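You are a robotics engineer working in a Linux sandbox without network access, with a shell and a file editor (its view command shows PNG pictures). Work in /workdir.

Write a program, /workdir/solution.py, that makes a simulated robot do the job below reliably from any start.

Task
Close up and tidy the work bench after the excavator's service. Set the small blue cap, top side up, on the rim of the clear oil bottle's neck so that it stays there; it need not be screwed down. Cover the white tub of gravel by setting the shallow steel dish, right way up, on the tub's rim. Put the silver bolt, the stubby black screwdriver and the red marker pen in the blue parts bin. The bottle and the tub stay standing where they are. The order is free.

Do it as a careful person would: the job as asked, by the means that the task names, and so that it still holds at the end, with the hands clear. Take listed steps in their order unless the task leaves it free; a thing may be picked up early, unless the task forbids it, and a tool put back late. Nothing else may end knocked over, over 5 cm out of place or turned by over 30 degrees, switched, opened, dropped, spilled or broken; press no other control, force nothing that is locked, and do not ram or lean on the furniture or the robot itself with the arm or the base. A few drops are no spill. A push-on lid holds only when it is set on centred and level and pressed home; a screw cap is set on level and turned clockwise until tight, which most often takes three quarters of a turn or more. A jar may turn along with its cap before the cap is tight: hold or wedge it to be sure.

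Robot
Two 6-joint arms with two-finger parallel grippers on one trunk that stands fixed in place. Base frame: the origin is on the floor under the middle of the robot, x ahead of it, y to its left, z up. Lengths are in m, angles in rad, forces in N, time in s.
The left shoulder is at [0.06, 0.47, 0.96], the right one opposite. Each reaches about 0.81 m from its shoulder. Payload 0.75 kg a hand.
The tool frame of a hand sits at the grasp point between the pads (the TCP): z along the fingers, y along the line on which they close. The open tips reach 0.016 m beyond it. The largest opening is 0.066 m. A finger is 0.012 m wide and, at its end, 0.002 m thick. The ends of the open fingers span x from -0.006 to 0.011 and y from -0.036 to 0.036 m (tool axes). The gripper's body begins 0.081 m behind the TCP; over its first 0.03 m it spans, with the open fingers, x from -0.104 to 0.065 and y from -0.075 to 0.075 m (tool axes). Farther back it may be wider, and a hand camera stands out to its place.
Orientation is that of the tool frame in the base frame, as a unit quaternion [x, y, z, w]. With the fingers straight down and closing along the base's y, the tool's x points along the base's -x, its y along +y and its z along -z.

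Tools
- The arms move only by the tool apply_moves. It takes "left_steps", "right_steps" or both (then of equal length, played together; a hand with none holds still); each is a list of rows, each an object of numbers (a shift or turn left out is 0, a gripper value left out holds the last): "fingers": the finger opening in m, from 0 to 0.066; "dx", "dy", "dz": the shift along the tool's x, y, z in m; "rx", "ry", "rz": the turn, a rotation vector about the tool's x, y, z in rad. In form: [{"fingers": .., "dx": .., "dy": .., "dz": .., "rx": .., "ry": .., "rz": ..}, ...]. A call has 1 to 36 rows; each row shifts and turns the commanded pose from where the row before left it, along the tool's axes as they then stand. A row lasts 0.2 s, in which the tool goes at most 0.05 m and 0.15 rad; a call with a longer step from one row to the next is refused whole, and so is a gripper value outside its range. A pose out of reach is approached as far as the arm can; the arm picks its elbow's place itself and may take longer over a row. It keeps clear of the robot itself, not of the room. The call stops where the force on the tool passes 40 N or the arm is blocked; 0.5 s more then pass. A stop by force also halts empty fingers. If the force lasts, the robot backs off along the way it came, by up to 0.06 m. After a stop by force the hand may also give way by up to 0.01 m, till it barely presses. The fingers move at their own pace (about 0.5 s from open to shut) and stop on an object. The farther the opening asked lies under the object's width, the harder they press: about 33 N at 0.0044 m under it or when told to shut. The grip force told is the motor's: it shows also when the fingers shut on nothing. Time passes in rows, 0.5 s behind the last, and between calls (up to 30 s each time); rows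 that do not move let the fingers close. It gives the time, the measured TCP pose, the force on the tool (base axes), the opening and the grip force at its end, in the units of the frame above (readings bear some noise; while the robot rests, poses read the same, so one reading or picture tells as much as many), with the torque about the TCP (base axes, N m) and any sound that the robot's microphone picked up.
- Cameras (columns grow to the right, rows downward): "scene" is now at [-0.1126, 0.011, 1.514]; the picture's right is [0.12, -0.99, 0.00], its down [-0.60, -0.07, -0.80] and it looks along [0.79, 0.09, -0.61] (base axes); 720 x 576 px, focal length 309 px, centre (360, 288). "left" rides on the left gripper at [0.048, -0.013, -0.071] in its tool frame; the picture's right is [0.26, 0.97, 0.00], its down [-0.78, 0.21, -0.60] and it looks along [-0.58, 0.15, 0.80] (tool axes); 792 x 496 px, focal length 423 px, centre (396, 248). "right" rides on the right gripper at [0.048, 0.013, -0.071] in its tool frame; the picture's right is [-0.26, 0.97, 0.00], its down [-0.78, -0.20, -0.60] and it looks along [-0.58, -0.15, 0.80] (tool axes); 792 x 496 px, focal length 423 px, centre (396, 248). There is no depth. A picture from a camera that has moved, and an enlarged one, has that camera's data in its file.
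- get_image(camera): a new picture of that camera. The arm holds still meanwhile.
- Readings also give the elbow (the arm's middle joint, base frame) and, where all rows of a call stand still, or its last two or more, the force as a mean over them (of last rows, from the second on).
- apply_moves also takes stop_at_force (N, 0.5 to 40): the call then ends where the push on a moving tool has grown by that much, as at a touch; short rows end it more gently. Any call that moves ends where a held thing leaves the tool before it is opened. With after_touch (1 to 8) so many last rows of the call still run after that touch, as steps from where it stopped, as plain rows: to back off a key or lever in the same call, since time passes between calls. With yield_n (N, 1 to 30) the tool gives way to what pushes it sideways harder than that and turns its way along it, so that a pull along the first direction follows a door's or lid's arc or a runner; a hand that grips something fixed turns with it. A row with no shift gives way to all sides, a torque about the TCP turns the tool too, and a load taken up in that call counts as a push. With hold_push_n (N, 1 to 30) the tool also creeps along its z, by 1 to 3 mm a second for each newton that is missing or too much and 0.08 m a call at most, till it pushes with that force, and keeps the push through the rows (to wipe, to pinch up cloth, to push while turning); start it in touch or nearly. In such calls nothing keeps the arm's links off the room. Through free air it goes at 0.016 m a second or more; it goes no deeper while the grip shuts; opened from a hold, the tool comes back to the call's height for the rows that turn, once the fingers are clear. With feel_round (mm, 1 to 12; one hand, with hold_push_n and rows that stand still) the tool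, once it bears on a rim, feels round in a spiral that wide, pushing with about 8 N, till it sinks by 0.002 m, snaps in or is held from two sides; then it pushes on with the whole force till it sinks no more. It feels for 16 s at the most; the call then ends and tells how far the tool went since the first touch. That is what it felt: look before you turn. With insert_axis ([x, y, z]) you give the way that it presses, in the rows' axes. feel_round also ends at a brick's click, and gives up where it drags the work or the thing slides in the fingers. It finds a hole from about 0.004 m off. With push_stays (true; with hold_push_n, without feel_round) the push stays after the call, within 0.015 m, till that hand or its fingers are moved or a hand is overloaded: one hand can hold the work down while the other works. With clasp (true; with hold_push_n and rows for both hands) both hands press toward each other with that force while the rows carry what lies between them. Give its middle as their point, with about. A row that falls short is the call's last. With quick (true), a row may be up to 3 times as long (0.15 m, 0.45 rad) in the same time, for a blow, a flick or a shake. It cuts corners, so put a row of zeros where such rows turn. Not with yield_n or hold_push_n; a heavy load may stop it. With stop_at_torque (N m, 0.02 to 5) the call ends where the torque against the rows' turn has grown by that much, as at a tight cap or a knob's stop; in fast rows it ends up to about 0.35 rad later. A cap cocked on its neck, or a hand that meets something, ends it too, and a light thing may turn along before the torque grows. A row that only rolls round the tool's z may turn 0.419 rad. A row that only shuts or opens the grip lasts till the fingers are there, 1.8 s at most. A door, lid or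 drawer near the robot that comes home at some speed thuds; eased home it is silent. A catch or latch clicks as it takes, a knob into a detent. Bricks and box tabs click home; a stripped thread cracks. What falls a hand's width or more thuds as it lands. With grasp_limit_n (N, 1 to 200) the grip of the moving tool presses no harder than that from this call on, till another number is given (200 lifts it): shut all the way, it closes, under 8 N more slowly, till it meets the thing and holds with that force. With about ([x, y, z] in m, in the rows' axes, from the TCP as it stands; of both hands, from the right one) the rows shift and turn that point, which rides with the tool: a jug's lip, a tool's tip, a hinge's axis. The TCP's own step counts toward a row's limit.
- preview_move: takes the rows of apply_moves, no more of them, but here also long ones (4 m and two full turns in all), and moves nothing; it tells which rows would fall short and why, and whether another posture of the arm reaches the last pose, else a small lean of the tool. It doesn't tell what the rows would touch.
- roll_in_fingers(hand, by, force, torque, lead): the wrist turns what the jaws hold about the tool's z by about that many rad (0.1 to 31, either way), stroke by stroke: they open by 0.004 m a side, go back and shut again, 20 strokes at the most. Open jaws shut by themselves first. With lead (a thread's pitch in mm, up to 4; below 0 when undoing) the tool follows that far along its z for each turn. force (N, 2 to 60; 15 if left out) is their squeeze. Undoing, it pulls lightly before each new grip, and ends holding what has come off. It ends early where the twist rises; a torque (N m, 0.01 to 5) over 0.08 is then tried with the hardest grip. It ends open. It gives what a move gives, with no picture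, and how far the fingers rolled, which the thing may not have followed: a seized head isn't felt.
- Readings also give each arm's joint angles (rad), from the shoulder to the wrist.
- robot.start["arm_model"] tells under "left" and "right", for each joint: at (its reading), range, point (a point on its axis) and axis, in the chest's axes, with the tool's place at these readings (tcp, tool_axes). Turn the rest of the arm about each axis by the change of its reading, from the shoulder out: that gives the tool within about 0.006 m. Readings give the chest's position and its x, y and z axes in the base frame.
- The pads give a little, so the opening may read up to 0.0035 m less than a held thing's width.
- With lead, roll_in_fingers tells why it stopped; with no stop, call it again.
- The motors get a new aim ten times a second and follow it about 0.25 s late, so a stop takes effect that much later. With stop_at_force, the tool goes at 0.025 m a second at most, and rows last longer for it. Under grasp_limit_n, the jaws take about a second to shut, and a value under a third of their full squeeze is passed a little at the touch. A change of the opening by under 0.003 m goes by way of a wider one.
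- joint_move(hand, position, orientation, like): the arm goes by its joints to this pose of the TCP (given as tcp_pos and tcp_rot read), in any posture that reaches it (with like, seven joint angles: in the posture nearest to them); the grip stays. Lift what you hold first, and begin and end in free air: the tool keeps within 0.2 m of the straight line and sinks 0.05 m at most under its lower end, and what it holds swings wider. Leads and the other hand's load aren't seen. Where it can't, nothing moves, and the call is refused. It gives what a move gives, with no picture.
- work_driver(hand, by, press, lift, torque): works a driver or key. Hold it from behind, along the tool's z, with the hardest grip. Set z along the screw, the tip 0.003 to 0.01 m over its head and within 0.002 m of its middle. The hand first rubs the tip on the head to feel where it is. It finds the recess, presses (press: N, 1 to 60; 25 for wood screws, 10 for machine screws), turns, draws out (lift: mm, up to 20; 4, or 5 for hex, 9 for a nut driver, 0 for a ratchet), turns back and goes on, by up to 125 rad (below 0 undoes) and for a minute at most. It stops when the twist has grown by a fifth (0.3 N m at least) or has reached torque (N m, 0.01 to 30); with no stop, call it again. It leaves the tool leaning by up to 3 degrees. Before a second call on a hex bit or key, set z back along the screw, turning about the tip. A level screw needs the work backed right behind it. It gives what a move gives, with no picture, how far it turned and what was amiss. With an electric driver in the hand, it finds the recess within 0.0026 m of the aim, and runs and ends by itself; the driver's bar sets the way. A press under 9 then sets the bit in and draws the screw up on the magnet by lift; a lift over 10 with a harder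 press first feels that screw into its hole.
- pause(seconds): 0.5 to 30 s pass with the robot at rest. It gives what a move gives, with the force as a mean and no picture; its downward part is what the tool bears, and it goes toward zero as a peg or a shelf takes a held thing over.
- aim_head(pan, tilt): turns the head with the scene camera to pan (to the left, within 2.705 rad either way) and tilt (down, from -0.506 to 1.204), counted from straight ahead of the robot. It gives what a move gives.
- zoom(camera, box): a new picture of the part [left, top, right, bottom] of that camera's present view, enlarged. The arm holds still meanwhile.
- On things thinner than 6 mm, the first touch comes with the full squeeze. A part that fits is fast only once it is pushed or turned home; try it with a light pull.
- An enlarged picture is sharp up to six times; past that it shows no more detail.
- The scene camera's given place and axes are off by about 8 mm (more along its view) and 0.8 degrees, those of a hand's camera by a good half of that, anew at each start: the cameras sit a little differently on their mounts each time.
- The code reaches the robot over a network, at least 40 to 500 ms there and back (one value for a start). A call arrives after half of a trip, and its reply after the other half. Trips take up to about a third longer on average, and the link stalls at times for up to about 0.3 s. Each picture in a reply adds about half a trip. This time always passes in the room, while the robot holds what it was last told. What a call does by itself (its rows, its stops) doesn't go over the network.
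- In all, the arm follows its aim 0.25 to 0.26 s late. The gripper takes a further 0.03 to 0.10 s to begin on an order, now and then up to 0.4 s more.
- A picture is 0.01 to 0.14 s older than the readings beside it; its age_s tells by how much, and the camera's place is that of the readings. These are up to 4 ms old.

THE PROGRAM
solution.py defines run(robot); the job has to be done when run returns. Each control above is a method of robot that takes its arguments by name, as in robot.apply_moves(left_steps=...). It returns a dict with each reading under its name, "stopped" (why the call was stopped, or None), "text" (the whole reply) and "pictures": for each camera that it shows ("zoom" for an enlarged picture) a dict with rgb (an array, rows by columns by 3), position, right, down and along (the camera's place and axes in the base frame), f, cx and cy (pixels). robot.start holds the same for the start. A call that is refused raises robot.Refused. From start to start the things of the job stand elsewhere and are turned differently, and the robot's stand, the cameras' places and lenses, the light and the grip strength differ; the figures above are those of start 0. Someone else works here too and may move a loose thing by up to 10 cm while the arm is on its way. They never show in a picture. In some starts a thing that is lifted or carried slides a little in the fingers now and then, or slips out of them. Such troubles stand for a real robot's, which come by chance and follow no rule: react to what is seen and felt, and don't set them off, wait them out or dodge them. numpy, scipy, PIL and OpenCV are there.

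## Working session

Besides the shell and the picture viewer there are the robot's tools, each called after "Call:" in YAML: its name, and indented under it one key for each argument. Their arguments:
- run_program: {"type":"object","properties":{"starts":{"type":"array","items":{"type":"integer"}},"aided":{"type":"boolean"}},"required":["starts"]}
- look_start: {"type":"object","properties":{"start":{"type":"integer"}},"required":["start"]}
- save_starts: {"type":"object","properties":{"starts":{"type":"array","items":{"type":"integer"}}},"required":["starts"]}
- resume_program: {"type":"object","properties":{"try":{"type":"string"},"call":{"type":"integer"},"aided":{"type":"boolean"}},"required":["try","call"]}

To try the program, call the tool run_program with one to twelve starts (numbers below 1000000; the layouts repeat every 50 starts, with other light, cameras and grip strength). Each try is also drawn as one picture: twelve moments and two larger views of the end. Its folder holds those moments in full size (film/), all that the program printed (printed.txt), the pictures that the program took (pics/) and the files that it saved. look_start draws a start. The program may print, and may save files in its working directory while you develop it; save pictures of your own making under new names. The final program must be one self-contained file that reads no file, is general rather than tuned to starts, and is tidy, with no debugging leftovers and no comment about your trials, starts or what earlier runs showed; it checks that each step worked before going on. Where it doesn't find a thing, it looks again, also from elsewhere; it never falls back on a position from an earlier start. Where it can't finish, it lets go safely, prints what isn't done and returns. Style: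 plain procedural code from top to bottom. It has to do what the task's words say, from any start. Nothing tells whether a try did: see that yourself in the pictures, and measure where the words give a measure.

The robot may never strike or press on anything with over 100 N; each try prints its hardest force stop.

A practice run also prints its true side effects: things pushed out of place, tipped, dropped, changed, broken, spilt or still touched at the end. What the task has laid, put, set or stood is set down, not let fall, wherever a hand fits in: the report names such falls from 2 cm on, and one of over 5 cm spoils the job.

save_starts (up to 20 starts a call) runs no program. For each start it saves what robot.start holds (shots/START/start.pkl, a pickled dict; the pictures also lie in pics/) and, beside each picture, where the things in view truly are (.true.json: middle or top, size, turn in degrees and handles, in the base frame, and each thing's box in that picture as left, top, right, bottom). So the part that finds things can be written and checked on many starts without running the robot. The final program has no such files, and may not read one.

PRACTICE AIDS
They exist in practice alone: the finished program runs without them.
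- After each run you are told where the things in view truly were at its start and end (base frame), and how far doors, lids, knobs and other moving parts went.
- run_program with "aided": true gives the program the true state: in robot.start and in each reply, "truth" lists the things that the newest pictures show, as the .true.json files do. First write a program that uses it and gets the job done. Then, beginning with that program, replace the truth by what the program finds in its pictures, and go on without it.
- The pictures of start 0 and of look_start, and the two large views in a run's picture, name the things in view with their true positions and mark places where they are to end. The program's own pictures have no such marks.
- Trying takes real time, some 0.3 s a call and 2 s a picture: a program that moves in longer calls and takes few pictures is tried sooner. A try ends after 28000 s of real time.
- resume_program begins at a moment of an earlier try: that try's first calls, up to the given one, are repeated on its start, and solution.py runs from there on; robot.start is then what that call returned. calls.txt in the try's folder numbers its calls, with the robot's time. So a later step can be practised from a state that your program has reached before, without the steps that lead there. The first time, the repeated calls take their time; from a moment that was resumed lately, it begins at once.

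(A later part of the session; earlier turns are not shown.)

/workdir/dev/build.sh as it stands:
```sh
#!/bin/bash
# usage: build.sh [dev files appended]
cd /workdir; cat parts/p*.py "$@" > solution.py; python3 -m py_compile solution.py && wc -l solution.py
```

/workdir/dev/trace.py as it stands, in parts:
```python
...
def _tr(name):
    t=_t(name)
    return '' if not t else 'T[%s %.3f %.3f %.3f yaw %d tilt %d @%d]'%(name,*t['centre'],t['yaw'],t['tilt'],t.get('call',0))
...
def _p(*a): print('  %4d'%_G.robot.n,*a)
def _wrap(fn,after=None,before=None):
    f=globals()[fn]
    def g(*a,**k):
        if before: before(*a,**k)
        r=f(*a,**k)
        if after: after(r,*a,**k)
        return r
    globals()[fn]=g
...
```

```bash
cd /workdir && cat parts/p4_track.py parts/p4_find.py
```

```text
# ---------------------------------------------------------------- keeping track of the things
# S.things holds the poses of the things that are known and not in a hand.

LARGE = ("bin", "tub", "bottle", "dish")
EXPECTED, SEEN_IN_HAND = 0.07, 0.63
# How far off centre, how high and how tilted a thing may be on its rim.
SEATED = {"cap": (0.005, 0.006, 0.16), "dish": (0.012, 0.004, 0.06)}
# The middle of the pads, and how far a gripped thing may be shifted and turned about it.
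PAD, LOOSENESS = np.array([0.003, 0.0, 0.01]), np.array([0.008, 0.002, 0.006, 0.06, 0.2, 0.1])


def others(S, *names):
    return {other: pose for other, pose in S.things.items() if other not in names}


def support(S, name):
    """The goal of a thing if the thing lies in or on it, else the bench."""
    goal = GOALS.get(name)
    if name not in S.things or goal not in S.things:
        return "bench"
    place = (np.linalg.inv(S.things[goal]) @ S.things[name])[:3, 3]
    if goal == "bin":
        return goal if (np.abs(place[:2]) < BIN_HALF).all() else "bench"
    return goal if length(place[:2]) < 0.04 and place[2] > 0.04 else "bench"


def is_done(S, name):
    """Whether a thing lies in the bin, or level and centred in its rim."""
    goal = support(S, name)
    if goal in ("bench", "bin"):
        return goal == "bin"
    pose = S.things[name]
    errors = length((pose - S.things[goal])[:2, 3]), pose[2, 3] - SEAT_Z[goal], length(pose[:2, 2])
    return np.less(errors, SEATED[name]).all()


def note_bin(S, pose):
    """Record where the bin is; what lies in it goes along."""
    for rod in [rod for rod in RODS if support(S, rod) == "bin"]:
        S.things[rod] = pose @ np.linalg.inv(S.things["bin"]) @ S.things[rod]
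    S.things["bin"] = pose


def note(S, view, name, pose):
    """Record where a thing was seen."""
    if name == "bin":
        note_bin(S, turn_bin_round(view, pose, S.things.get(name, pose)))
    else:
        S.things[name] = pose


def displacement(name, pose, other):
    """How far a thing's middle, or one of its ends, lies from where it does in another pose."""
    ends = np.array([[-0.5, 0, 0], [0.5, 0, 0]]) * size_of(name) * (name in RODS + ("bin",))
    return length(carry(pose, ends) - carry(other, ends)).max()


def expect(S, view, name, freedom=None):
    """Fit a thing where it is known to be; tells whether it is there, and whether it is surely gone."""
    def distance(pose):
        return length(pose[:2, 3] - view.camera.pose[:2, 3])

    nearer = {other: pose for other, pose in others(S, name, support(S, name)).items()
              if distance(pose) < distance(S.things[name]) and support(S, other) != "bin" or support(S, other) == name}
    fit = fit_pose(screened(view, nearer), name, S.things[name], bench_freedom(name) if freedom is None else freedom)
    in_sight = fit.share > 0.3 and eye_of(view, fit.pose)[2] > size_of(name)[2] + 0.025
    fit.there = in_sight and fit.score > SEEN_FROM[name] - EXPECTED
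    fit.gone = in_sight and not fit.there
    return fit


def track(S, view, name, freedom=None):
    """Better a thing's pose from a view; False if the view shows that it is gone."""
    fit = expect(S, view, name, freedom)
    if fit.there:
        note(S, view, name, fit.pose)
    return not fit.gone


def find(S, views, name, places, good, within=None):
    """Search views for a thing at some places, and record the best of the good fits."""
    found = []
    for view in views:
        clear = screened(view, {} if name in LARGE else others(S, name, within))
        near = places[length(places - view.camera.pose[:3, 3]) < (0.5 if view.hand else np.inf)]
        fits = [fit_pose(clear, name, guess, bench_freedom(name)) for guess in rough_poses(clear, name, near, 6)]
        found += [(fit, clear) for fit in fits if good(fit)]
    if found:
        fit, clear = max(found, key=lambda pair: pair[0].merit)
        note(S, clear, name, fit.pose)
    return bool(found)


def find_on_bench(S, views, name):
    """Search the front part of the bench, where the arms reach, for a thing."""
    places = np.stack(grid(np.arange(0.2, 0.85, STEP[name]), np.arange(-0.75, 0.65, STEP[name]), [BENCH_Z]), -1)
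    depth = 0.45 if name in LARGE else 0.4
    places = places[map_value(S.map.bench, places) & ~map_value(S.map.bench, places - [depth, 0, 0])]
    return find(S, views, name, places,
                lambda fit: fit.share > 0.65 and fit.score > SEEN_FROM[name] and (name in LARGE or fit.on_bench > 0.65))


def find_in_bin(S, view):
    """Search the bin's floor for the small parts; those that were not seen there are forgotten."""
    expected = {rod: S.things.pop(rod) for rod in RODS if support(S, rod) == "bin"}
    for rod in RODS:
        if rod not in S.things:
            floor = np.stack(grid(*(np.arange(-half, half, STEP[rod]) for half in BIN_INSIDE), [SEAT_Z["bin"] - BENCH_Z]), -1)
            least = SEEN_FROM[rod] - EXPECTED * (rod in expected)
            find(S, [view], rod, carry(S.things["bin"], floor), lambda fit: fit.share > 0.3 and fit.score > least, "bin")


def find_on_rim(S, view, name):
    """Look for the dish or the cap on its rim, level or cocked."""
    goal, clear = GOALS[name], screened(view, {})
    seat = standing(*S.things[goal][:2, 3], 0, SEAT_Z[goal])
    tilts = np.r_[[[0, 0, 0]], heading(np.arange(6) * np.pi / 3) * 0.006 / size_of(name)[0] * 2]
    freedom = np.diag([0.008, 0.008, 0.006, 0.15, 0.15, 0])[:5]
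    fits = [fit_pose(clear, name, shifted(seat, 0.005 * tilt.any() * UP) @ frame([0, 0, 0], rotation(tilt)), freedom) for tilt in tilts]
    fit = max(fits, key=lambda fit: fit.merit)
    if fit.share > 0.3 and fit.score > SEEN_FROM[name]:
        note(S, view, name, fit.pose)
    else:
        S.things.pop(name, None)


def see_load(S, view, plan):
    """Measure how a thing sits in the fingers; gives its pose, and whether it was made out."""
    name, tool = plan.name, view.camera.pose @ np.linalg.inv(mount_of(plan.hand, S.calibration))
    clear = view if name == "cap" else screened(view, {})

    def fitted(hold, scale):
        axes, pad = hold[:3, :3].T, carry(hold, PAD[None])[0]
        slides = np.r_[np.c_[axes, 0 * axes], np.c_[np.cross(pad, axes), axes]]
        return fit_pose(clear, name, tool @ np.linalg.inv(hold), slides * scale * LOOSENESS[:, None])

    fit = fitted(plan.hold, 1)
    if fit.score < SEEN_IN_HAND:
        slips = [frame(PAD + [slide, 0, 0], turn(1, pivot)) @ frame(-PAD, np.eye(3))
                 for slide, pivot in zip(*grid([-0.008, 0, 0.008], [-0.6, -0.3, 0, 0.3, 0.6]))]
        fit = max([fitted(plan.hold @ slip, 1) for slip in slips], key=lambda other: other.score * (other.share > 0.2))
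    fit = fitted(np.linalg.inv(fit.pose) @ tool, 0.5)
    seen = fit.share > 0.18 and fit.score > SEEN_IN_HAND
    if seen:
        plan.hold = np.linalg.inv(fit.pose) @ tool
        S.load = carry(np.linalg.inv(plan.hold), surface_points(name))
    return tool @ np.linalg.inv(plan.hold), seen


# ---------------------------------------------------------------- finding things in pictures

# A paint tells how the tones change toward the inside of an outline, and whether the other way counts too.
PAINTS = {"blue": (0, 1, 0, 0), "hole": (0, -1, 0, 0), "red": (0, -0.5, -0.5, 0), "amber": (0, -2, 0, 0),
          "dark": (-1, -2, 0, 0), "bright": (1, 0, 0, 0), "pale": (0.7, -3, 0, 0), "line": (1, 0, 0, 1)}


def turned(name, paint, *rings):
    """A convex part of a thing, spanned by rings round its axis."""
    return SimpleNamespace(paint=paint, solid=len(rings) > 1, points=np.concatenate([ring(name, 48, *r) for r in rings]))


def slab(paint, *levels):
    """A convex part of a thing, spanned by rectangles: height, x from and to, y from and to."""
    points = np.array([(x, y, level[0]) for level in levels for x in level[1:3] for y in level[3:]])
    return SimpleNamespace(paint=paint, solid=len(levels) > 1, points=points)


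PARTS = {
    "cap": [turned("cap", "blue", (0, 0.0167), (0.0155, 0.0167), (0.016, 0.0161)),
            turned("cap", "line", (0.0151, 0.0162))],
    "bottle": [turned("bottle", "amber", (0, 0.0287), (0.004, 0.0337), (0.1304, 0.0337), (0.1643, 0.0155)),
               turned("bottle", "blue", (0.1706, 0.0169), (0.1721, 0.0169)), turned("bottle", "hole", (0.172, 0.0136))],
    "neck": [turned("neck", "blue", (-0.0174, 0.0169), (-0.0159, 0.0169)), turned("neck", "hole", (-0.016, 0.0136))],
    "dish": [turned("dish", "line", (0.0413, 0.0749)), turned("dish", "line", (0.012, 0.0639)),
             turned("dish", None, (0, 0.055), (0.012, 0.065), (0.0413, 0.0749))],
    "tub": [turned("tub", "pale", (0, 0.0501), (0.0856, 0.0579)), turned("tub", "line", (0.0856, 0.0577))],
    "marker": [turned("marker", "bright", (-0.0586, 0.0084), (0.0193, 0.0084)),
               turned("marker", "red", (0.0217, 0.0091), (0.0675, 0.0085)),
               turned("marker", "red", (-0.0664, 0.0083), (-0.0586, 0.0084))],
    "screwdriver": [turned("screwdriver", "dark", (-0.0482, 0.004), (-0.0435, 0.015, 0.07), (-0.0394, 0.0172, 0.07),
                           (-0.019, 0.0165, 0.07), (-0.005, 0.012, 0.1)),
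                    turned("screwdriver", "dark", (-0.007, 0.012, 0.1), (0.001, 0.0133, 0.1), (0.003, 0.011)),
                    turned("screwdriver", "bright", (0.004, 0.002), (0.033, 0.002)),
                    turned("screwdriver", "dark", (0.033, 0.0028), (0.043, 0.0027), (0.048, 0.001))],
    "bolt": [turned("bolt", "bright", (-0.024, 0.0042, 0, 0.0014), (0.0261, 0.0035)),
             slab("bright", (0.0169, -0.029, -0.0228, -0.005, 0.005)),
             turned("bolt", None, (-0.029, 0.009, 0, 0.002), (-0.0228, 0.009, 0, 0.002))],
    "bin": [slab("blue", (0, -0.112, 0.114, -0.071, 0.071), (0.0655, -0.112, 0.118, -0.071, 0.071)),
            slab("blue", (0, -0.112, -0.11, -0.071, 0.071), (0.124, -0.114, -0.112, -0.074, 0.074)),
            slab("blue", (0, -0.112, 0.114, 0.062, 0.071), (0.124, -0.114, 0.117, 0.066, 0.074)),
            slab("blue", (0, -0.112, 0.114, -0.071, -0.062), (0.124, -0.114, 0.117, -0.074, -0.066))]}
# The step of the search for each thing, and the score from which it counts as seen.
STEP = {"cap": 0.004, "bottle": 0.005, "neck": 0.004, "dish": 0.005, "tub": 0.005, "marker": 0.006,
        "screwdriver": 0.006, "bolt": 0.004, "bin": 0.012}
SEEN_FROM = {"cap": 0.6, "bottle": 0.55, "neck": 0.7, "dish": 0.53, "tub": 0.55, "marker": 0.7,
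             "screwdriver": 0.6, "bolt": 0.56, "bin": 0.66}
CLEAR_EDGE, CHANCE_SCORE = 0.06, 0.35


def size_of(name):
    return np.ptp(surface_points(name), axis=0)


def outline(name, eye, count):
    """Some points, outward normals and paints along the outlines that a thing shows to an eye, in its own axes."""
    look, spacing = unit(-eye), np.pi * size_of(name)[:2].mean() / count
    across = unit(np.cross(look, [0.6, 0.8, 0] if abs(look[2]) > 0.5 else UP))
    shown = []
    for part in PARTS[name]:
        rays = part.points - eye
        flat = rays @ np.c_[across, np.cross(look, across)] * length(eye) / np.maximum(rays @ look, 0.005)[:, None]
        order = cv2.convexHull(flat.astype(np.float32), returnPoints=False)[:, 0]
        order = np.r_[order, order[0]]
        run = np.r_[0, np.cumsum(length(np.diff(flat[order], axis=0)))]
        marks = np.arange(min(spacing, run[-1]) / 2, run[-1], spacing)
        sides = unit(np.cross(rays[order[1:]], rays[order[:-1]]))
        points = np.stack([np.interp(marks, run, values) for values in part.points[order].T], -1)
        shown.append(SimpleNamespace(paint=part.paint, solid=part.solid, sides=sides, distance=length(rays.mean(0)),
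                                     points=points, normals=sides[np.searchsorted(run, marks) - 1]))
    samples = []
    for a in (part for part in shown if part.paint):
        keep = np.ones(len(a.points), bool)
        for b in shown:
            if a is not b and a.solid and b.solid and (b.distance < a.distance or b.paint == a.paint):
                keep &= ((a.points - eye) @ b.sides.T).max(1) > -0.0003
        samples.append((a.points[keep], a.normals[keep], np.repeat(a.paint, keep.sum())))
    return [np.concatenate(values) for values in zip(*samples)]


def sight(S, shot):
    """A shot made ready for the search: its tones and the tone of the bare bench."""
    view = SimpleNamespace(hand=shot.hand, camera=true_camera(S, shot), tone=tones(blur(shot.rgb, 0.6)), seen=shot.seen, bench=None)
    bench = tones_at(screened(view, {}), cell_points(S.map, 8 * np.argwhere(S.map.bare[::8, ::8])[:, ::-1]))
    bench = bench[np.isfinite(bench[:, 0])]
    view.bench = np.median(bench, 0) if len(bench) > 20 else None
    return view


def screened(view, things):
    """A view with NaN for what the fingers and these things cover."""
    seen = view.seen.copy()
    for name, pose in things.items():
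        for part in PARTS[name]:
            seen &= ~outline_mask(view.camera, carry(pose, part.points), seen.shape, 2)
    return SimpleNamespace(**{**vars(view), "seen": seen, "tone": np.where(seen[..., None], view.tone, np.nan)})


def tones_at(view, points):
    pixels = project(view.camera, points).astype(np.float32).reshape(-1, 2)
    padded = np.resize(pixels, (len(pixels) // 1000 + 1, 1000, 2))
    found = cv2.remap(view.tone, padded, None, cv2.INTER_LINEAR, borderValue=(np.nan,) * 3)
    return found.reshape(-1, 3)[:len(pixels)].reshape(points.shape)


def eye_of(view, poses):
    return carry(np.linalg.inv(poses), view.camera.pose[None, :3, 3])[..., 0, :]


def edge_maps(tone, paint, spread=2):
    """For each of twelve directions, how clear an edge of a paint faces that way within some pixels."""
    down, right = (np.nan_to_num(-2.5 * slope) for slope in np.gradient(blur(tone @ np.float32(paint[:3]), 0.6)))
    size = np.hypot(down, right) + 1e-6
    clearness = size / (0.5 * size + 0.5 * cv2.dilate(size, np.ones((4 * spread + 1,) * 2)) + CLEAR_EDGE)
    maps = np.full((12, tone.shape[0] + 2, tone.shape[1] + 2), np.nan, np.float32)
    for layer, (x, y, _) in zip(maps, np.float32(heading(np.arange(12) * np.pi / 6))):
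        facing = (x * right + y * down) / size
        facing = np.square(np.square(facing if paint[3] else excess(facing)))
        layer[1:-1, 1:-1] = blur(cv2.dilate(clearness * facing, np.ones((2 * spread - 1,) * 2)), 0.5 * spread) + 0 * tone[..., 0]
    return maps


def likely_places(view, name, places, count):
    """The places at which something of a thing's main colour stands out most from what is round it."""
    levels = places[:, None] + np.array([[0.5], [0.8]]) * size_of(name)[2] * UP
    around = levels[:, :1] + 0.9 * size_of(name)[1] * heading(np.arange(12) * np.pi / 6)
    inside, outside = (tones_at(view, points) @ np.float32(PAINTS[PARTS[name][0].paint][:3]) for points in (levels, around))
    stands_out = np.median(np.nan_to_num(np.fmax(*inside.T)[:, None] - outside, nan=0.1), 1)
    return places[np.argsort(-stands_out)[:count]]


def rough_poses(view, name, places, count):
    """The few poses, with the thing lying at one of some places, that agree best with a picture."""
    step, size = STEP[name], size_of(name)
    places = places[np.isfinite(tones_at(view, places[:, None] + np.array([[0], [size[2]]]) * UP)).any((1, 2))]
    if len(places) == 0:
        return []
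    yaws = np.arange(0, 2 * np.pi, 3 * step / size[0]) if name in RODS + ("bin",) else np.zeros(1)
    if len(yaws) > 1:
        places = likely_places(view, name, places, 60000 // len(yaws))
    poses = standing(*places[:, :2].T[..., None], yaws, places[:, 2:]).reshape(-1, 4, 4)
    poses = poses @ standing(-PARTS[name][0].points[:, 0].mean(), 0, 0, 0)
    eyes, scores = eye_of(view, poses), np.zeros(len(poses))
    scale = min(1, 3.5 * np.median(length(eyes)) / (step * view.camera.f))
    tone = cv2.resize(view.tone, None, fx=scale, fy=scale, interpolation=cv2.INTER_AREA)
    kinds = sorted({part.paint for part in PARTS[name] if part.paint})
    maps = np.array([edge_maps(tone, PAINTS[kind]) for kind in kinds])
    groups = np.round(3 * unit(eyes)) @ [1, 8, 64]
    for group in np.unique(groups):
        points, normals, paints = outline(name, eyes[groups == group].mean(0), 36)
        on, off = (scale * project(view.camera, carry(poses[groups == group], p)) for p in (points, points + 0.001 * normals))
        facing = np.round(np.arctan2(*np.moveaxis(off - on, -1, 0)[::-1]) * 6 / np.pi).astype(int) % 12
        columns, rows = np.moveaxis(np.clip(on + 1 + scale / 2, 0, np.array(maps.shape[:1:-1]) - 1).astype(int), -1, 0)
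        scores[groups == group] = np.nan_to_num(maps[np.searchsorted(kinds, paints), facing, rows, columns], nan=0.2).mean(1)
    best, marks = [], carry(poses, np.array([[0, 0, 0], [size[0] / 4, 0, 0]]))
    while len(best) < count and scores.max() > 0:
        best.append(poses[scores.argmax()])
        scores[length(marks - marks[scores.argmax()]).max(1) < 2.5 * step] = 0
    return best


def moved(pose, twists):
    """A pose shifted and turned in its own axes."""
    return pose @ frame(twists[..., :3], rotation(twists[..., 3:]))


def edge_profiles(view, name, pose, reach):
    """The outline of a thing, and how clear an edge of the right kind is at each distance from it."""
    eye = eye_of(view, pose)
    points, normals, paints = outline(name, eye, 100)
    paints = np.float32([PAINTS[paint] for paint in paints])
    width = max(STEP[name] / 7, 0.9 * length(eye) / view.camera.f)
    offsets = np.arange(-int(3 * reach / width), int(3 * reach / width) + 1) * width / 3
    values = (tones_at(view, carry(pose, points + offsets[:, None, None] * normals)) * paints[:, :3]).sum(-1)
    change = -gaussian_filter1d(values, 3, axis=0, order=1, truncate=2.5) * 3 * np.sqrt(2 * np.pi)
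    strength = excess(change) + paints[:, 3] * excess(-change)
    return points, normals, offsets, strength / (0.5 * strength + 0.5 * np.fmax.reduce(strength) + CLEAR_EDGE)


def fit_pose(view, name, pose, freedom):
    """The pose near a guess whose outline lies best on a picture's edges, with its score and the share in sight.

    The rows of freedom are the largest shifts and turns tried, in the thing's axes."""
    for span in (1.0, 0.4):
        points, normals, offsets, profiles = edge_profiles(view, name, pose, np.abs(freedom[:, :3]).max() + 2 * STEP[name])
        effects = freedom @ np.c_[normals, np.cross(points, normals)].T
        filled, seen = np.nan_to_num(profiles), np.isfinite(profiles[len(offsets) // 2])

        def cost(numbers):
            place = np.clip((numbers @ effects - offsets[0]) / (offsets[1] - offsets[0]), 0, len(offsets) - 1.001)
            below, samples = place.astype(int), np.arange(len(points))
            values = filled[below, samples] * (1 - place % 1) + filled[below + 1, samples] * (place % 1)
            return 0.004 * (numbers ** 2).sum(1) - values @ seen / max(seen.sum(), 10)

        high = np.full(len(freedom), span)
        numbers = search(cost, np.r_[random_tries(-high, high, 600), [0 * high]], -high, high, 8, 3)[0]
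        best = minimize(lambda tried: cost(tried[None])[0], numbers, method="SLSQP", options={"eps": 0.002, "ftol": 1e-6})
        pose, total = moved(pose, best.x @ freedom), best.fun
    around = tones_at(view, carry(pose, points + (0.001 + 2 * STEP[name]) * normals)[seen])
    return SimpleNamespace(pose=pose, score=-total, share=seen.mean(), merit=seen.mean() * (-total - CHANCE_SCORE),
                           on_bench=bench_share(view, around))


def bench_share(view, tone):
    """The share of some tones that are the bench's, in light or shade."""
    tone = tone[np.isfinite(tone[:, 0])]
    if view.bench is None or len(tone) == 0:
        return 1.0
    return np.mean((np.abs(tone - view.bench) < [0.65, 0.16, 0.08]).all(1))


def bench_freedom(name):
    """How a thing that lies on the bench may be off a rough pose; the screwdriver may tip forward."""
    step = 1.5 * STEP[name]
    freedom = np.diag([step, step, 0, 0, 0.12, 2 * step / size_of(name)[0]])
    freedom[4, [0, 2]] = -0.002, -0.002
    return freedom[[0, 1] + [5] * (name in RODS + ("bin",)) + [4] * (name == "screwdriver")]


def turn_bin_round(view, pose, former):
    """The bin's pose with its x toward the end whose wall has the label and the gap, which are not blue."""
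    ends = sorted([pose, pose @ standing(0, 0, np.pi, 0)], key=lambda end: -end[:3, 0] @ former[:3, 0])
    wall = block((0.114, 0.114, 1), (-0.055, 0.055, 12), (0.03, 0.115, 12))
    blues = np.array([tones_at(view, carry(end, wall))[:, 1] for end in ends])
    others = np.sum(blues[:, np.isfinite(blues).all(0)] < 0.17 + (0.17 if view.bench is None else view.bench[1]), 1)
    return ends[int(others[1] > others[0] + 3)]
```

```bash
cd /workdir && cat parts/p2_cam.py parts/p3_shape.py; cat dev/dbg.py dev/trace.py dev/notes.sh
```

```text
# ---------------------------------------------------------------- cameras and their calibration

MOUNT = {"left": frame([0.048, -0.0127, -0.071], rotation([-0.5436, -0.4189, 1.2644])),
         "right": frame([0.048, 0.0127, -0.071], rotation([-0.4482, -0.5828, 1.7590]))}
# The calibration holds shift and turn of the scene camera, then for each arm the offsets
# of its joints, shift and turn of its camera, and shift and turn of its foot.
ARM_PART = {"left": slice(6, 24), "right": slice(24, 42)}
CALIBRATION_SPREAD = np.array([0.008] * 3 + [0.014] * 3 + 2 * (
    [0.01, 0.01, 0.015, 0.04, 0.04, 0.05] + [0.004] * 3 + [0.007] * 3 + [0.004, 0.003, 0.002, 0.006, 0.006, 0.001]))
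FINGER_CORNER = np.array([0.0083, 0.001, 0.016])
FINGER = np.array([[-0.0025, 0, 0.016], [0.0085, 0, 0.016], [-0.0025, 0.0012, 0.016], [0.0085, 0.0012, 0.016],
                   [-0.021, 0.005, -0.06], [0.025, 0.006, -0.06], [-0.021, 0.032, -0.06], [0.025, 0.032, -0.06]])
KNUCKLE = np.array([[x, y, z] for y in (0.006, 0.028)
                    for x, z in ((0, -0.037), (0.02, -0.037), (0.026, -0.044), (0.029, -0.052), (0.029, -0.06))])
CELL = 0.001
MAP_CORNER, MAP_SHAPE = np.array([0.95, 0.85]), (780, 1700)


def camera_of(picture):
    axes = np.stack([picture["right"], picture["down"], picture["along"]], 1)
    return SimpleNamespace(pose=frame(picture["position"], Rotation.from_matrix(axes).as_matrix()),
                           f=picture["f"], centre=np.array([picture["cx"], picture["cy"]]) - 0.5)


def project(camera, points):
    local = (points - camera.pose[:3, 3]) @ camera.pose[:3, :3]
    return camera.centre + camera.f * local[..., :2] / np.maximum(local[..., 2:], 0.005)


def on_level(camera, pixels, height=BENCH_Z):
    """Where the rays of these pixels meet a level plane."""
    rays = (np.asarray(pixels) - camera.centre) / camera.f @ camera.pose[:3, :2].T + camera.pose[:3, 2]
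    return camera.pose[:3, 3] + rays * (height - camera.pose[2, 3]) / np.minimum(rays[..., 2:], -1e-3)


def mount_of(hand, calibration):
    numbers = calibration[ARM_PART[hand]]
    return frame(MOUNT[hand][:3, 3] + numbers[6:9], rotation(numbers[9:12]) @ MOUNT[hand][:3, :3])


def true_camera(S, shot, calibration=None):
    """The camera of a shot, corrected by the calibration."""
    calibration = S.calibration if calibration is None else calibration
    pose = shot.given.pose
    if shot.hand is None:
        pose = frame(pose[:3, 3] + calibration[:3], rotation(calibration[3:6]) @ pose[:3, :3])
    else:
        pose = tool_for_reading(shot.hand, shot.q, calibration) @ shot.rest @ mount_of(shot.hand, calibration)
    return SimpleNamespace(pose=pose, f=shot.given.f, centre=shot.given.centre)


def scene_shot(S, lefts=(0, 180, 360, 540), tops=(144, 288)):
    """Enlarged scene pictures, by default of the whole bench, joined into one."""
    rows = [[S.robot.zoom(camera="scene", box=[left, top, left + 180, top + 144])["pictures"]["zoom"]
             for left in lefts] for top in tops]
    rgb = np.vstack([np.hstack([picture["rgb"] for picture in row]) for row in rows])
    return SimpleNamespace(hand=None, given=camera_of(rows[0][0]), rgb=rgb, seen=np.ones(rgb.shape[:2], bool))


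def hand_shot(S, hand):
    picture = S.robot.get_image(camera=hand)["pictures"][hand]
    given, q = camera_of(picture), read_joints(S, hand)
    rest = np.linalg.inv(tool_at(hand, q)) @ given.pose @ np.linalg.inv(MOUNT[hand])
    return SimpleNamespace(hand=hand, given=given, rgb=picture["rgb"], seen=~finger_mask(S, hand), q=q, rest=rest,
                           gap=finger_gap(S, hand))


def tool_camera(S, hand, calibration=None):
    """A hand's camera in the axes of its own tool."""
    camera = camera_of(S.robot.start["pictures"][hand])
    camera.pose = mount_of(hand, S.calibration if calibration is None else calibration)
    return camera


def finger_points(points, side, gap):
    return (points + np.multiply.outer(gap, [0, 0.5, 0])) * [1, side, 1]


def outline_mask(camera, points, shape, margin=0):
    """The pixels that a convex body covers."""
    hull = cv2.convexHull(np.clip(project(camera, points), -2e4, 2e4).astype(np.float32))
    mask = cv2.fillConvexPoly(np.zeros(shape, np.uint8), np.round(hull).astype(np.int32), 1)
    if margin:
        cv2.polylines(mask, [np.round(hull).astype(np.int32)], True, 1, 2 * margin)
    return mask > 0


def finger_mask(S, hand):
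    camera, shape = tool_camera(S, hand), S.robot.start["pictures"][hand]["rgb"].shape[:2]
    return np.any([outline_mask(camera, finger_points(part, side, finger_gap(S, hand)), shape, 4)
                   for side in (-1, 1) for part in (FINGER, KNUCKLE)], 0)


def fingertip_pixels(S, shots):
    """The outer corners of the open fingertips: what stays dark in all the shots."""
    camera, gap = tool_camera(S, shots[0].hand), shots[0].gap
    light = blur(np.max([shot.rgb.max(2) for shot in shots], 0), 0.7)
    found = []
    for side in (-1, 1):
        tip, beyond = project(camera, finger_points(FINGER_CORNER + [[0, 0, 0], [0.002, -0.0005, 0.002]], side, gap))
        rows, columns = np.mgrid[:light.shape[0], :light.shape[1]]
        near = np.hypot(columns - tip[0], rows - tip[1]) < 90
        dark = morph(light < np.percentile(light[near], [5, 80]).mean(), cv2.MORPH_OPEN, 3)
        labels = cv2.connectedComponents(dark.astype(np.uint8))[1]
        finger = near & dark & (labels == np.bincount(labels[near & dark]).argmax())
        pixels = np.c_[columns[finger], rows[finger]]
        ahead = pixels @ unit(beyond - tip)
        found.append(pixels[ahead > ahead.max() - 1].mean(0))
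    return SimpleNamespace(shot=shots[0], pixels=np.array(found))


def cell_points(view, cells):
    """Bench points of a top view's cells (column, row)."""
    cells = np.asarray(cells, float)
    return np.concatenate([view.corner - cells[..., ::-1] * CELL, np.full(cells.shape[:-1] + (1,), BENCH_Z)], -1)


def top_view(S, shot):
    """A shot redrawn on the bench's plane, with far things at the top."""
    camera = true_camera(S, shot)
    rows, columns = np.nonzero(shot.seen[::8, ::8])
    points = on_level(camera, 8 * np.c_[columns, rows])[:, :2]
    reach = 2.2 * (camera.pose[2, 3] - BENCH_Z)
    points = np.clip(points, camera.pose[:2, 3] - reach, camera.pose[:2, 3] + reach)
    cells = np.clip((MAP_CORNER - points) / CELL, 0, MAP_SHAPE).astype(int)
    first = np.minimum(cells.min(0), np.array(MAP_SHAPE) - 16)
    size = np.maximum(cells.max(0) - first, 16)
    view = SimpleNamespace(shot=shot, camera=camera, first=first, corner=MAP_CORNER - first * CELL)
    points = cell_points(view, np.stack(np.meshgrid(np.arange(size[1]), np.arange(size[0])), -1))
    pixels = project(camera, points).astype(np.float32)
    view.rgb = cv2.remap(shot.rgb, pixels, None, cv2.INTER_LINEAR).astype(np.float32)
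    view.seen = cv2.remap(shot.seen.astype(np.uint8) * 255, pixels, None, cv2.INTER_LINEAR) == 255
    view.seen &= length(points[..., :2] - camera.pose[:2, 3]) < reach
    return view


def blur(image, sigma):
    return cv2.GaussianBlur(image.astype(np.float32), (0, 0), sigma)


def masked_blur(image, mask, sigma):
    return blur(image * mask, sigma) / np.maximum(blur(mask, sigma), 1e-3)


def morph(mask, operation, size):
    kernel = cv2.getStructuringElement(cv2.MORPH_ELLIPSE, (size, size))
    return cv2.morphologyEx(mask.astype(np.uint8), operation, kernel) > 0


def tones(rgb):
    """Brightness, blue against red and green against both, on a log scale."""
    red, green, blue = np.moveaxis(np.log(rgb + 4.0), -1, 0)
    return np.stack([(red + green + blue) / 3, blue - red, green - (red + blue) / 2], -1)


def bench_grain(view):
    """The mottling of the bare bench top in a view, and where the bench is bare."""
    tone = tones(blur(view.rgb, 1.0))
    light = blur(tone[..., 0], 1.5)
    smooth = view.seen & (np.hypot(*np.gradient(light)) < 0.02)
    greyish = smooth & (light > np.log(55)) & (np.abs(tone[..., 1] - 0.17) < 0.28)
    if greyish.sum() < 2000:
        return np.zeros_like(light), np.zeros_like(smooth)
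    bare = smooth & (np.abs(tone - np.median(tone[greyish], 0)) < [0.4, 0.08, 0.04]).all(-1)
    bare = morph(morph(bare, cv2.MORPH_ERODE, 7), cv2.MORPH_OPEN, 15)
    grain = masked_blur(tone[..., 0], bare, 1.2) - masked_blur(tone[..., 0], bare, 5)
    grain = (grain - masked_blur(grain, bare, 5)) * bare
    return grain / np.sqrt(masked_blur(grain ** 2, bare, 12) + 0.002 ** 2), bare


def on_map(view, values):
    (top, left), (rows, columns) = view.first, values.shape
    whole = np.zeros(MAP_SHAPE, values.dtype)
    whole[top:top + rows, left:left + columns] = values
    return whole


def draw_map(S):
    """From the scene picture: the bench's mottling, which hand pictures are matched to, its extent and what is bare."""
    view = top_view(S, S.scene)
    grain, bare = (on_map(view, values) for values in bench_grain(view))
    labels = cv2.connectedComponents(bare.astype(np.uint8))[1]
    top = bare & (np.bincount(labels.ravel())[labels] > 4000)
    bench = cv2.fillConvexPoly(np.zeros(MAP_SHAPE, np.uint8), cv2.convexHull(cv2.findNonZero(top.astype(np.uint8))), 1)
    S.map = SimpleNamespace(grain=grain, bare=bare, bench=morph(bench, cv2.MORPH_DILATE, 15), corner=MAP_CORNER, camera=view.camera)


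def map_value(values, points):
    rows, columns = np.moveaxis(np.clip((MAP_CORNER - points[..., :2]) / CELL, 0, np.subtract(MAP_SHAPE, 1)).astype(int), -1, 0)
    return values[rows, columns]


def match_grain(S, view, reach):
    """Patches of bench that a hand's view shares with the map: cells in the map, here and there."""
    half, found = 22, []
    grain, bare = bench_grain(view)
    padded = np.pad(S.map.grain, reach)
    step = int(np.clip(np.sqrt(bare.sum() / 120), 10, 40))
    for row, column in zip(*grid(*(np.arange(half, size - half, step) for size in bare.shape))):
        window = np.s_[row - half:row + half + 1, column - half:column + half + 1]
        patch, weight = grain[window], bare[window].astype(np.float32)
        if weight.mean() < 0.65:
            continue
        top, left = view.first + (row - half, column - half)
        area = padded[top:top + 2 * (half + reach) + 1, left:left + 2 * (half + reach) + 1]
        energy = np.maximum(cv2.matchTemplate(area ** 2, weight, cv2.TM_CCORR), 0.4 * weight.sum())
        fit = cv2.matchTemplate(area, patch, cv2.TM_CCORR) / np.sqrt(energy * (patch ** 2).sum() + 1e-6)
        _, best, _, (i, j) = cv2.minMaxLoc(fit)
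        if best > 0.4 and 0 < min(i, j) and max(i, j) < 2 * reach:
            here = np.array([left, top]) + half
            slip = np.array([i + peak_offset(*fit[j, i - 1:i + 2]), j + peak_offset(*fit[j - 1:j + 2, i])]) - reach
            found.append((here, here + slip))
    return np.array(found).reshape(-1, 2, 2)


def peak_offset(before, peak, after):
    return (before - after) / np.minimum(2 * (before + after - 2 * peak), -1e-9)


def tie_to_map(S, shot, reach):
    """Pixels of a hand's shot and of the scene picture that show the same spots of the bench."""
    view = top_view(S, shot)
    pairs = match_grain(S, view, reach)
    if len(pairs) < 8:
        return None
    here, there = pairs[:, 0].astype(np.float32), pairs[:, 1].astype(np.float32)
    _, agree = cv2.estimateAffine2D(here, there, ransacReprojThreshold=1.0 + reach / 20, maxIters=3000)
    keep = np.flatnonzero(agree) if agree is not None else []
    if len(keep) < max(8, 0.25 * len(pairs)):
        return None
    keep = keep[np.linspace(0, len(keep) - 1, min(len(keep), 40)).astype(int)]
    return SimpleNamespace(shot=shot, pixels=project(view.camera, cell_points(S.map, here[keep])),
                           scene_pixels=project(S.map.camera, cell_points(S.map, there[keep])))


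def calibration_misfit(calibration, S):
    scene = true_camera(S, S.scene, calibration)
    misfit = [calibration / CALIBRATION_SPREAD]
    for tie in S.ties:
        seen = on_level(true_camera(S, tie.shot, calibration), tie.pixels)
        misfit.append((seen - on_level(scene, tie.scene_pixels))[:, :2].ravel() / 0.002)
    for tips in S.fingertips:
        corners = np.array([finger_points(FINGER_CORNER, side, tips.shot.gap) for side in (-1, 1)])
        misfit.append((project(tool_camera(S, tips.shot.hand, calibration), corners) - tips.pixels).ravel())
    return np.concatenate(misfit)


def refit_calibration(S):
    S.calibration = least_squares(calibration_misfit, S.calibration, args=(S,), loss="soft_l1",
                                  x_scale=CALIBRATION_SPREAD, max_nfev=6).x


# ---------------------------------------------------------------- the things and their shapes
# A thing's pose has its origin under its middle, z up and x along its length.

GOALS = {"marker": "bin", "screwdriver": "bin", "bolt": "bin", "dish": "tub", "cap": "bottle"}
RODS = ("marker", "screwdriver", "bolt")
AXIS_HEIGHT = {"marker": 0.009, "screwdriver": 0.0165, "bolt": 0.0065}
# Turned shapes as rings: place along the axis and radius.
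RINGS = {
    "cap": [(0, 0.017), (0.016, 0.017)],
    "bottle": [(0, 0.034), (0.125, 0.034), (0.165, 0.018), (0.188, 0.015)],
    "neck": [(-0.017, 0.017), (0, 0.015)],
    "dish": [(0, 0.06), (0.02, 0.067), (0.042, 0.075)],
    "tub": [(0, 0.05), (0.085, 0.058)],
    "marker": [(x, 0.009) for x in np.linspace(-0.0675, 0.0675, 8)],
    "screwdriver": [(-0.0475, 0.012), (-0.035, 0.0165), (-0.015, 0.0165), (0.005, 0.013), (0.025, 0.003), (0.0475, 0.003)],
    "bolt": [(-0.029, 0.009), (-0.022, 0.009), (-0.005, 0.005), (0.012, 0.005), (0.029, 0.005)]}
BIN_HALF, BIN_INSIDE, BIN_HEIGHT, BIN_LIP = np.array([0.1175, 0.075]), np.array([0.106, 0.069]), 0.125, 0.068
# How high a thing's foot rests in each goal, and by how much the dish and the cap sink past their rims.
SEAT_Z = {"bench": BENCH_Z, "bin": BENCH_Z + 0.004, "tub": BENCH_Z + 0.075, "bottle": BENCH_Z + 0.179}
SINK = 0.009
# What the arms keep clear of, as prisms: x, y, half length, half width, rounding and height.
PRISMS = {
    "cap": [(0, 0, 0, 0, 0.017, 0.016)],
    "bottle": [(0, 0, 0, 0, 0.04, 0.15), (0, 0, 0, 0, 0.026, 0.19)],
    "dish": [(0, 0, 0, 0, 0.075, 0.042)],
    "tub": [(0, 0, 0, 0, 0.06, 0.086)],
    "marker": [(0, 0, 0.059, 0, 0.009, 0.018)],
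    "screwdriver": [(-0.021, 0, 0.01, 0, 0.0165, 0.033), (0.025, 0, 0.02, 0, 0.003, 0.02)],
    "bolt": [(0, 0, 0.021, 0, 0.008, 0.016)],
    "bin": [(0, 0.073, 0.1175, 0.002, 0, BIN_HEIGHT), (0, -0.073, 0.1175, 0.002, 0, BIN_HEIGHT),
            (-0.112, 0, 0.0055, 0.075, 0, BIN_HEIGHT), (0.113, 0, 0.0045, 0.075, 0, BIN_LIP)]}


def standing(x, y, yaw=0.0, z=BENCH_Z):
    x, y, yaw, z = np.broadcast_arrays(x, y, yaw, z)
    return frame(np.stack([x, y, z], -1), turn(2, yaw))


def ring(name, count, place, radius, squareness=0.0, lift=0.0):
    """Points on a circle round a thing's axis."""
    angles = np.linspace(0, 2 * np.pi, count, endpoint=False)
    points = heading(angles) * radius * (1 + squareness * np.sin(2 * angles[:, None]) ** 2) + [0, 0, place]
    return points[:, [2, 0, 1]] + [0, 0, AXIS_HEIGHT[name] + lift] if name in RODS else points


def surface_points(name):
    if name == "bin":
        return np.stack(grid(BIN_HALF[0] * np.array([-1, 1]), BIN_HALF[1] * np.array([-1, 1]), [0, BIN_HEIGHT]), -1)
    return np.concatenate([ring(name, 8 if name in RODS else 24, *size) for size in RINGS[name]])


def beside(prism, pose, points):
    """Level distance of points from the side of a thing's prism."""
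    local = (points - pose[:2, 3]) @ turn(2, np.arctan2(pose[1, 0], pose[0, 0]))[:2, :2]
    return length(excess(np.abs(local - prism[:2]) - prism[2:4])) - prism[4]


def random_tries(low, high, count):
    return np.random.default_rng(0).uniform(low, high, (count, len(low)))


def batched(cost, tries):
    """The costs of many tries, a few at a time to spare memory; infinite for those that are impossible."""
    costs = [cost(batch) for batch in np.array_split(tries, len(tries) // 400 + 1) if len(batch)]
    return np.nan_to_num(np.concatenate([[], *costs]), nan=np.inf, posinf=np.inf)


def search(cost, tries, low, high, chains=64, rounds=5, stride=0.12):
    """The cheapest numbers in a box: the best of some tries, bettered by ever finer random steps."""
    random, span, brood = np.random.default_rng(0), np.subtract(high, low), 6
    if len(tries) == 0:
        return np.array(low, float), np.inf
    costs = batched(cost, tries)
    while chains > 1:
        best = np.argsort(costs)[:chains]
        tries, costs = tries[best], costs[best]
        for _ in range(rounds):
            shape = (len(tries), brood, len(span))
            steps = random.normal(size=shape) * (random.random(shape) < 0.6) * random.uniform(0.1, 1, shape[:2] + (1,))
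            fresh = np.clip(tries[:, None] + steps * stride * span, low, high)
            fresh_costs = batched(cost, fresh.reshape(-1, len(span))).reshape(shape[:2])
            pick = np.arange(len(tries)), fresh_costs.argmin(1)
            better = fresh_costs[pick] < costs
            tries[better], costs[better] = fresh[pick][better], fresh_costs[pick][better]
        chains, brood, stride = chains // 2, 2 * brood, 0.65 * stride
    return tries[costs.argmin()], costs.min()


import pickle, time
class Logged:
    def __init__(s,robot):
        s._r=robot; s.start=robot.start; s.Refused=robot.Refused; s.log=[('start',{},s.pack(robot.start))]; s.truth={}; s.n=0; s.pic=2
        for t in robot.start.get('truth') or []: s.truth[t['name']]=t
    def __getattr__(s,name):
        def f(**kw):
            r=getattr(s._r,name)(**kw); s.n+=1
            for t in r.get('truth') or []: s.truth[t['name']]=dict(t,call=s.n)
            s.log.append((name,kw,s.pack(r)))
            if r.get('stopped') or 'out of reach' in r['text']: print('   !! call',s.n,r.get('stopped'),[l for l in r['text'].split('\n') if 'reach' in l])
            return r
        return f
    def pack(s,r):
        e={k:v for k,v in r.items() if k!='pictures'}
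        e['pictures']={c:dict(p,rgb=cv2.imencode('.jpg',p['rgb'],[cv2.IMWRITE_JPEG_QUALITY,97,cv2.IMWRITE_JPEG_SAMPLING_FACTOR,cv2.IMWRITE_JPEG_SAMPLING_FACTOR_444])[1]) for c,p in r.get('pictures',{}).items()}
        return e
    def save(s): pickle.dump(s.log,open('log.pkl','wb'))
np.set_printoptions(suppress=True,linewidth=200,precision=4)
TN={'lid':'cap','bottle of hydraulic oil':'bottle','steel parts dish':'dish','tub of model gravel':'tub','marker pen':'marker','parts bin':'bin','stubby screwdriver':'screwdriver','bolt':'bolt'}
import sys as _sys
_G=SimpleNamespace(robot=None,S=None)
def _t(name):
    t=_G.robot.truth.get([k for k,v in TN.items() if v==name][0]) if name in TN.values() else None
    return t
def _tr(name):
    t=_t(name)
    return '' if not t else 'T[%s %.3f %.3f %.3f yaw %d tilt %d @%d]'%(name,*t['centre'],t['yaw'],t['tilt'],t.get('call',0))
def _err(name,pose):
    t=_t(name)
    if not t: return 'at %s'%pose[:3,3].round(3)
    c=carry(pose,np.array([[0,0,AXIS_HEIGHT.get(name) or size_of(name)[2]/2]]))[0]
    a=(np.degrees(np.arctan2(pose[1,0],pose[0,0]))-t['yaw']+(90 if name=='bin' else 0)+180)%360-180 if name in RODS+('bin',) else 0
    return 'err %s yaw %.0f tilt %.0f/%d'%(((c-t['centre'])*1000).round(1),a,np.degrees(np.arccos(np.clip(pose[2,2],-1,1))),t['tilt'])
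_out=open('trace.txt','w'); _print=print
def print(*a,**k):
    _print(*a,file=_out,flush=True)
    if not str(a[0]).startswith((' ','PLAN')): _print(*a)
def _p(*a): print('  %4d'%_G.robot.n,*a)
def _wrap(fn,after=None,before=None):
    f=globals()[fn]
    def g(*a,**k):
        if before: before(*a,**k)
        r=f(*a,**k)
        if after: after(r,*a,**k)
        return r
    globals()[fn]=g
def _caller():
    f=_sys._getframe(2); names=[]
    while f and len(names)<3:
        if f.f_code.co_name not in('g','<lambda>','look','_caller','<listcomp>'): names.append(f.f_code.co_name)
        f=f.f_back
    return '<'.join(names[:2])
def _tag(r,S,hand):
    _G.robot.log[-1][1]['tag']=_caller(); _G.robot.log[-1][1]['state']=pickle.dumps(dict(things=S.things,calibration=S.calibration,load=S.load))
def _tag2(r,S,name):
    _G.robot.log[-1][1]['tag']='glance '+name; _G.robot.log[-1][1]['seen']=cv2.imencode('.png',r.seen.astype('u1'))[1]
_wrap('glance',_tag2)
def _held(r,S,plan):
    _p('held',plan.name,_err(plan.name,true_tool(S,plan.hand)@np.linalg.inv(plan.hold)),'gap',finger_gap(S,plan.hand))
_wrap('check_load',lambda r,S,plan:plan.name in RODS and _held(r,S,plan))
def _keep(S,*a,**k):
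    _G.S=S; _G.robot.states[_G.robot.n]=pickle.dumps({k:v for k,v in vars(S).items() if k not in('robot','map','scene','ties','fingertips','reply')})
_wrap('hand_shot',_tag)
_wrap('expect',lambda r,S,view,name,*a:(view.hand or view.seen.shape[1]<1000 or not r.there or r.score<SEEN_FROM[name]) and _p('expect',name,view.hand,'sc %.2f sh %.2f'%(r.score,r.share),'there' if r.there else 'GONE' if r.gone else 'hidden',_err(name,r.pose)))
_f0=find
def find(S,views,name,places,good,*a):
    fits=[]
    def g2(fit): fits.append(fit); return good(fit)
    r=_f0(S,views,name,places,g2,*a); fits.sort(key=lambda f:-f.merit)
    _p('find',name,len(views),views[0].hand if views else '',_err(name,S.things[name]) if r else 'NOT FOUND '+_tr(name),' | '.join('%.2f/%.2f/%.1f%s'%(f.score,f.share,f.on_bench,'*'*int(good(f))) for f in fits[:3]))
    return r
_wrap('find_on_rim',lambda r,S,view,name:_p('on rim',name,_err(name,S.things[name]) if name in S.things else 'NOT FOUND',is_done(S,name),_tr(name),_tr(GOALS[name])))
_fp=fit_pose
def fit_pose(view,name,pose,freedom):
    r=_fp(view,name,pose,freedom); _G.fit=r
    if name=='neck': _p('neck sc %.2f sh %.2f'%(r.score,r.share),((r.pose-pose)[:3,3]*1000).round(1))
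    return r
_wrap('see_load',lambda r,S,view,plan:_p('load',plan.name,r[1],'sc %.2f sh %.2f'%(_G.fit.score,_G.fit.share),_err(plan.name,r[0]),'gap',finger_gap(S,plan.hand),(np.linalg.inv(plan.hold)[:3,3]*1000).round(1)))
_wrap('lower',lambda r,S,hand,h,*a:_p('lower left %.1f'%(r*1000),_tr(_G.name),_tr(GOALS[_G.name]) if S.load.size else ''))
def _aim(r,S,hand,target,point,*a):
    e=(carry(tool_at(hand,at_height(hand,true_joints(S,hand),target[2,3])),point[None])-carry(target,point[None]))[0,:2]
    _p('aim',(e*1000).round(1),'above %.1f'%(1000*(true_tool(S,hand)-target)[2,3]))
_wrap('take_aim',_aim)
def _plan(r,S,name):
    _G.name=name; print('PLAN',_G.robot.n,name,r.hand,r.goal,'%.1f'%r.cost,r.numbers.round(2),_tr(name))
_wrap('choose_transfer',_plan)
_wrap('plan_placing',lambda r,S,plan:plan.goal in('bin','bench') and _p('placing',plan.numbers[5:11].round(3),'fall %.0f'%(1000*fall_height(plan.name,plan.goal,plan.target))))
_wrap('let_go',lambda r,S,plan:_p('let go',_tr(plan.name),_tr(GOALS[plan.name])))
_wrap('check_grip',None,lambda S,plan:GRIPS[plan.name].width[0]<finger_gap(S,plan.hand)<GRIPS[plan.name].width[1] or _p('gap',finger_gap(S,plan.hand),_tr(plan.name)))
_wrap('move_to',lambda r,S,hand,q,*a:miss(S,hand,q)>0.012 and _p('miss %.0f'%(1000*miss(S,hand,q))))
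_wrap('survey',lambda r,S,*a:(_keep(S),_p('survey',[n for n in GOALS if is_done(S,n)],'missing',[n for n in TN.values() if n not in S.things],'cpu %.0f'%time.process_time(),'MB',__import__('resource').getrusage(0).ru_maxrss//1024,'t',S.reply['time'])))
_run=run
def run(robot):
    _G.robot=Logged(robot); _G.robot.states={}
    try: _run(_G.robot)
    finally:
        _G.robot.save(); pickle.dump(_G.robot.states,open('states.pkl','wb'))
        if _G.S: pickle.dump(_G.S.calibration,open('cal.pkl','wb'))
#!/bin/bash
# noteworthy lines of runs
for d in runs/$1*; do echo "== $d"; grep -E "!!|Trying|Starting|Left for|Stopped|Not done|miss [0-9]|GONE|NOT FOUND|Traceback|Error|^PLAN.* (bench|[1-9][0-9]+\.[0-9] \[)|load .* False| gap 0.000" $(ls $d/trace.txt $d/printed.txt 2>/dev/null | tail -1) | grep -v "^ *[0-9]* find [a-z]* 0 " | sed -E 's/ T\[.*//; s/\(the readings.*//' | cut -c1-${2:-130}; done
```

```bash
cd /workdir && cat >> dev/trace.py <<'E'
_wrap('plan_slide',lambda r,S,name:_p('SLIDE plan',r.hand,'%.1f'%r.cost,r.shift.round(3)))
_wrap('make_room',lambda r,S,name,cost:_p('ROOM',name,'%.1f'%cost,r,_tr('bin')))
E
dev/build.sh dev/dbg.py dev/trace.py; time python3 dev/plan_all.py "[2,17,38]" marker,screwdriver,bolt 2>&1 | tail -12 | cut -c1-200
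```

```text
1835 solution.py
 2 bin 0.67 0.18  -95 r 0.68| ma  l21.0 e1.96/0.61 f34 c 7| sc  l18.0 e1.39/0.60 f26 c 6| bo  l21.0 e0.83/0.95 f15 c 4|
17 bin 0.63 0.24 -166 r 0.61| ma  l 3.3 e1.78/0.89 f14 c11| sc  l 2.3 e1.08/0.93 f 8 c12| bo  l 4.7 e0.80/0.95 f11 c11|
38 bin 0.67 0.33   22 r 0.63| ma  l12.9 e1.38/0.70 f22 c 7| sc  l 5.7 e1.79/0.81 f12 c 7| bo  l 4.3 e0.88/0.81 f14 c11|
real	0m43.895s
user	0m42.703s
sys	0m1.323s
```

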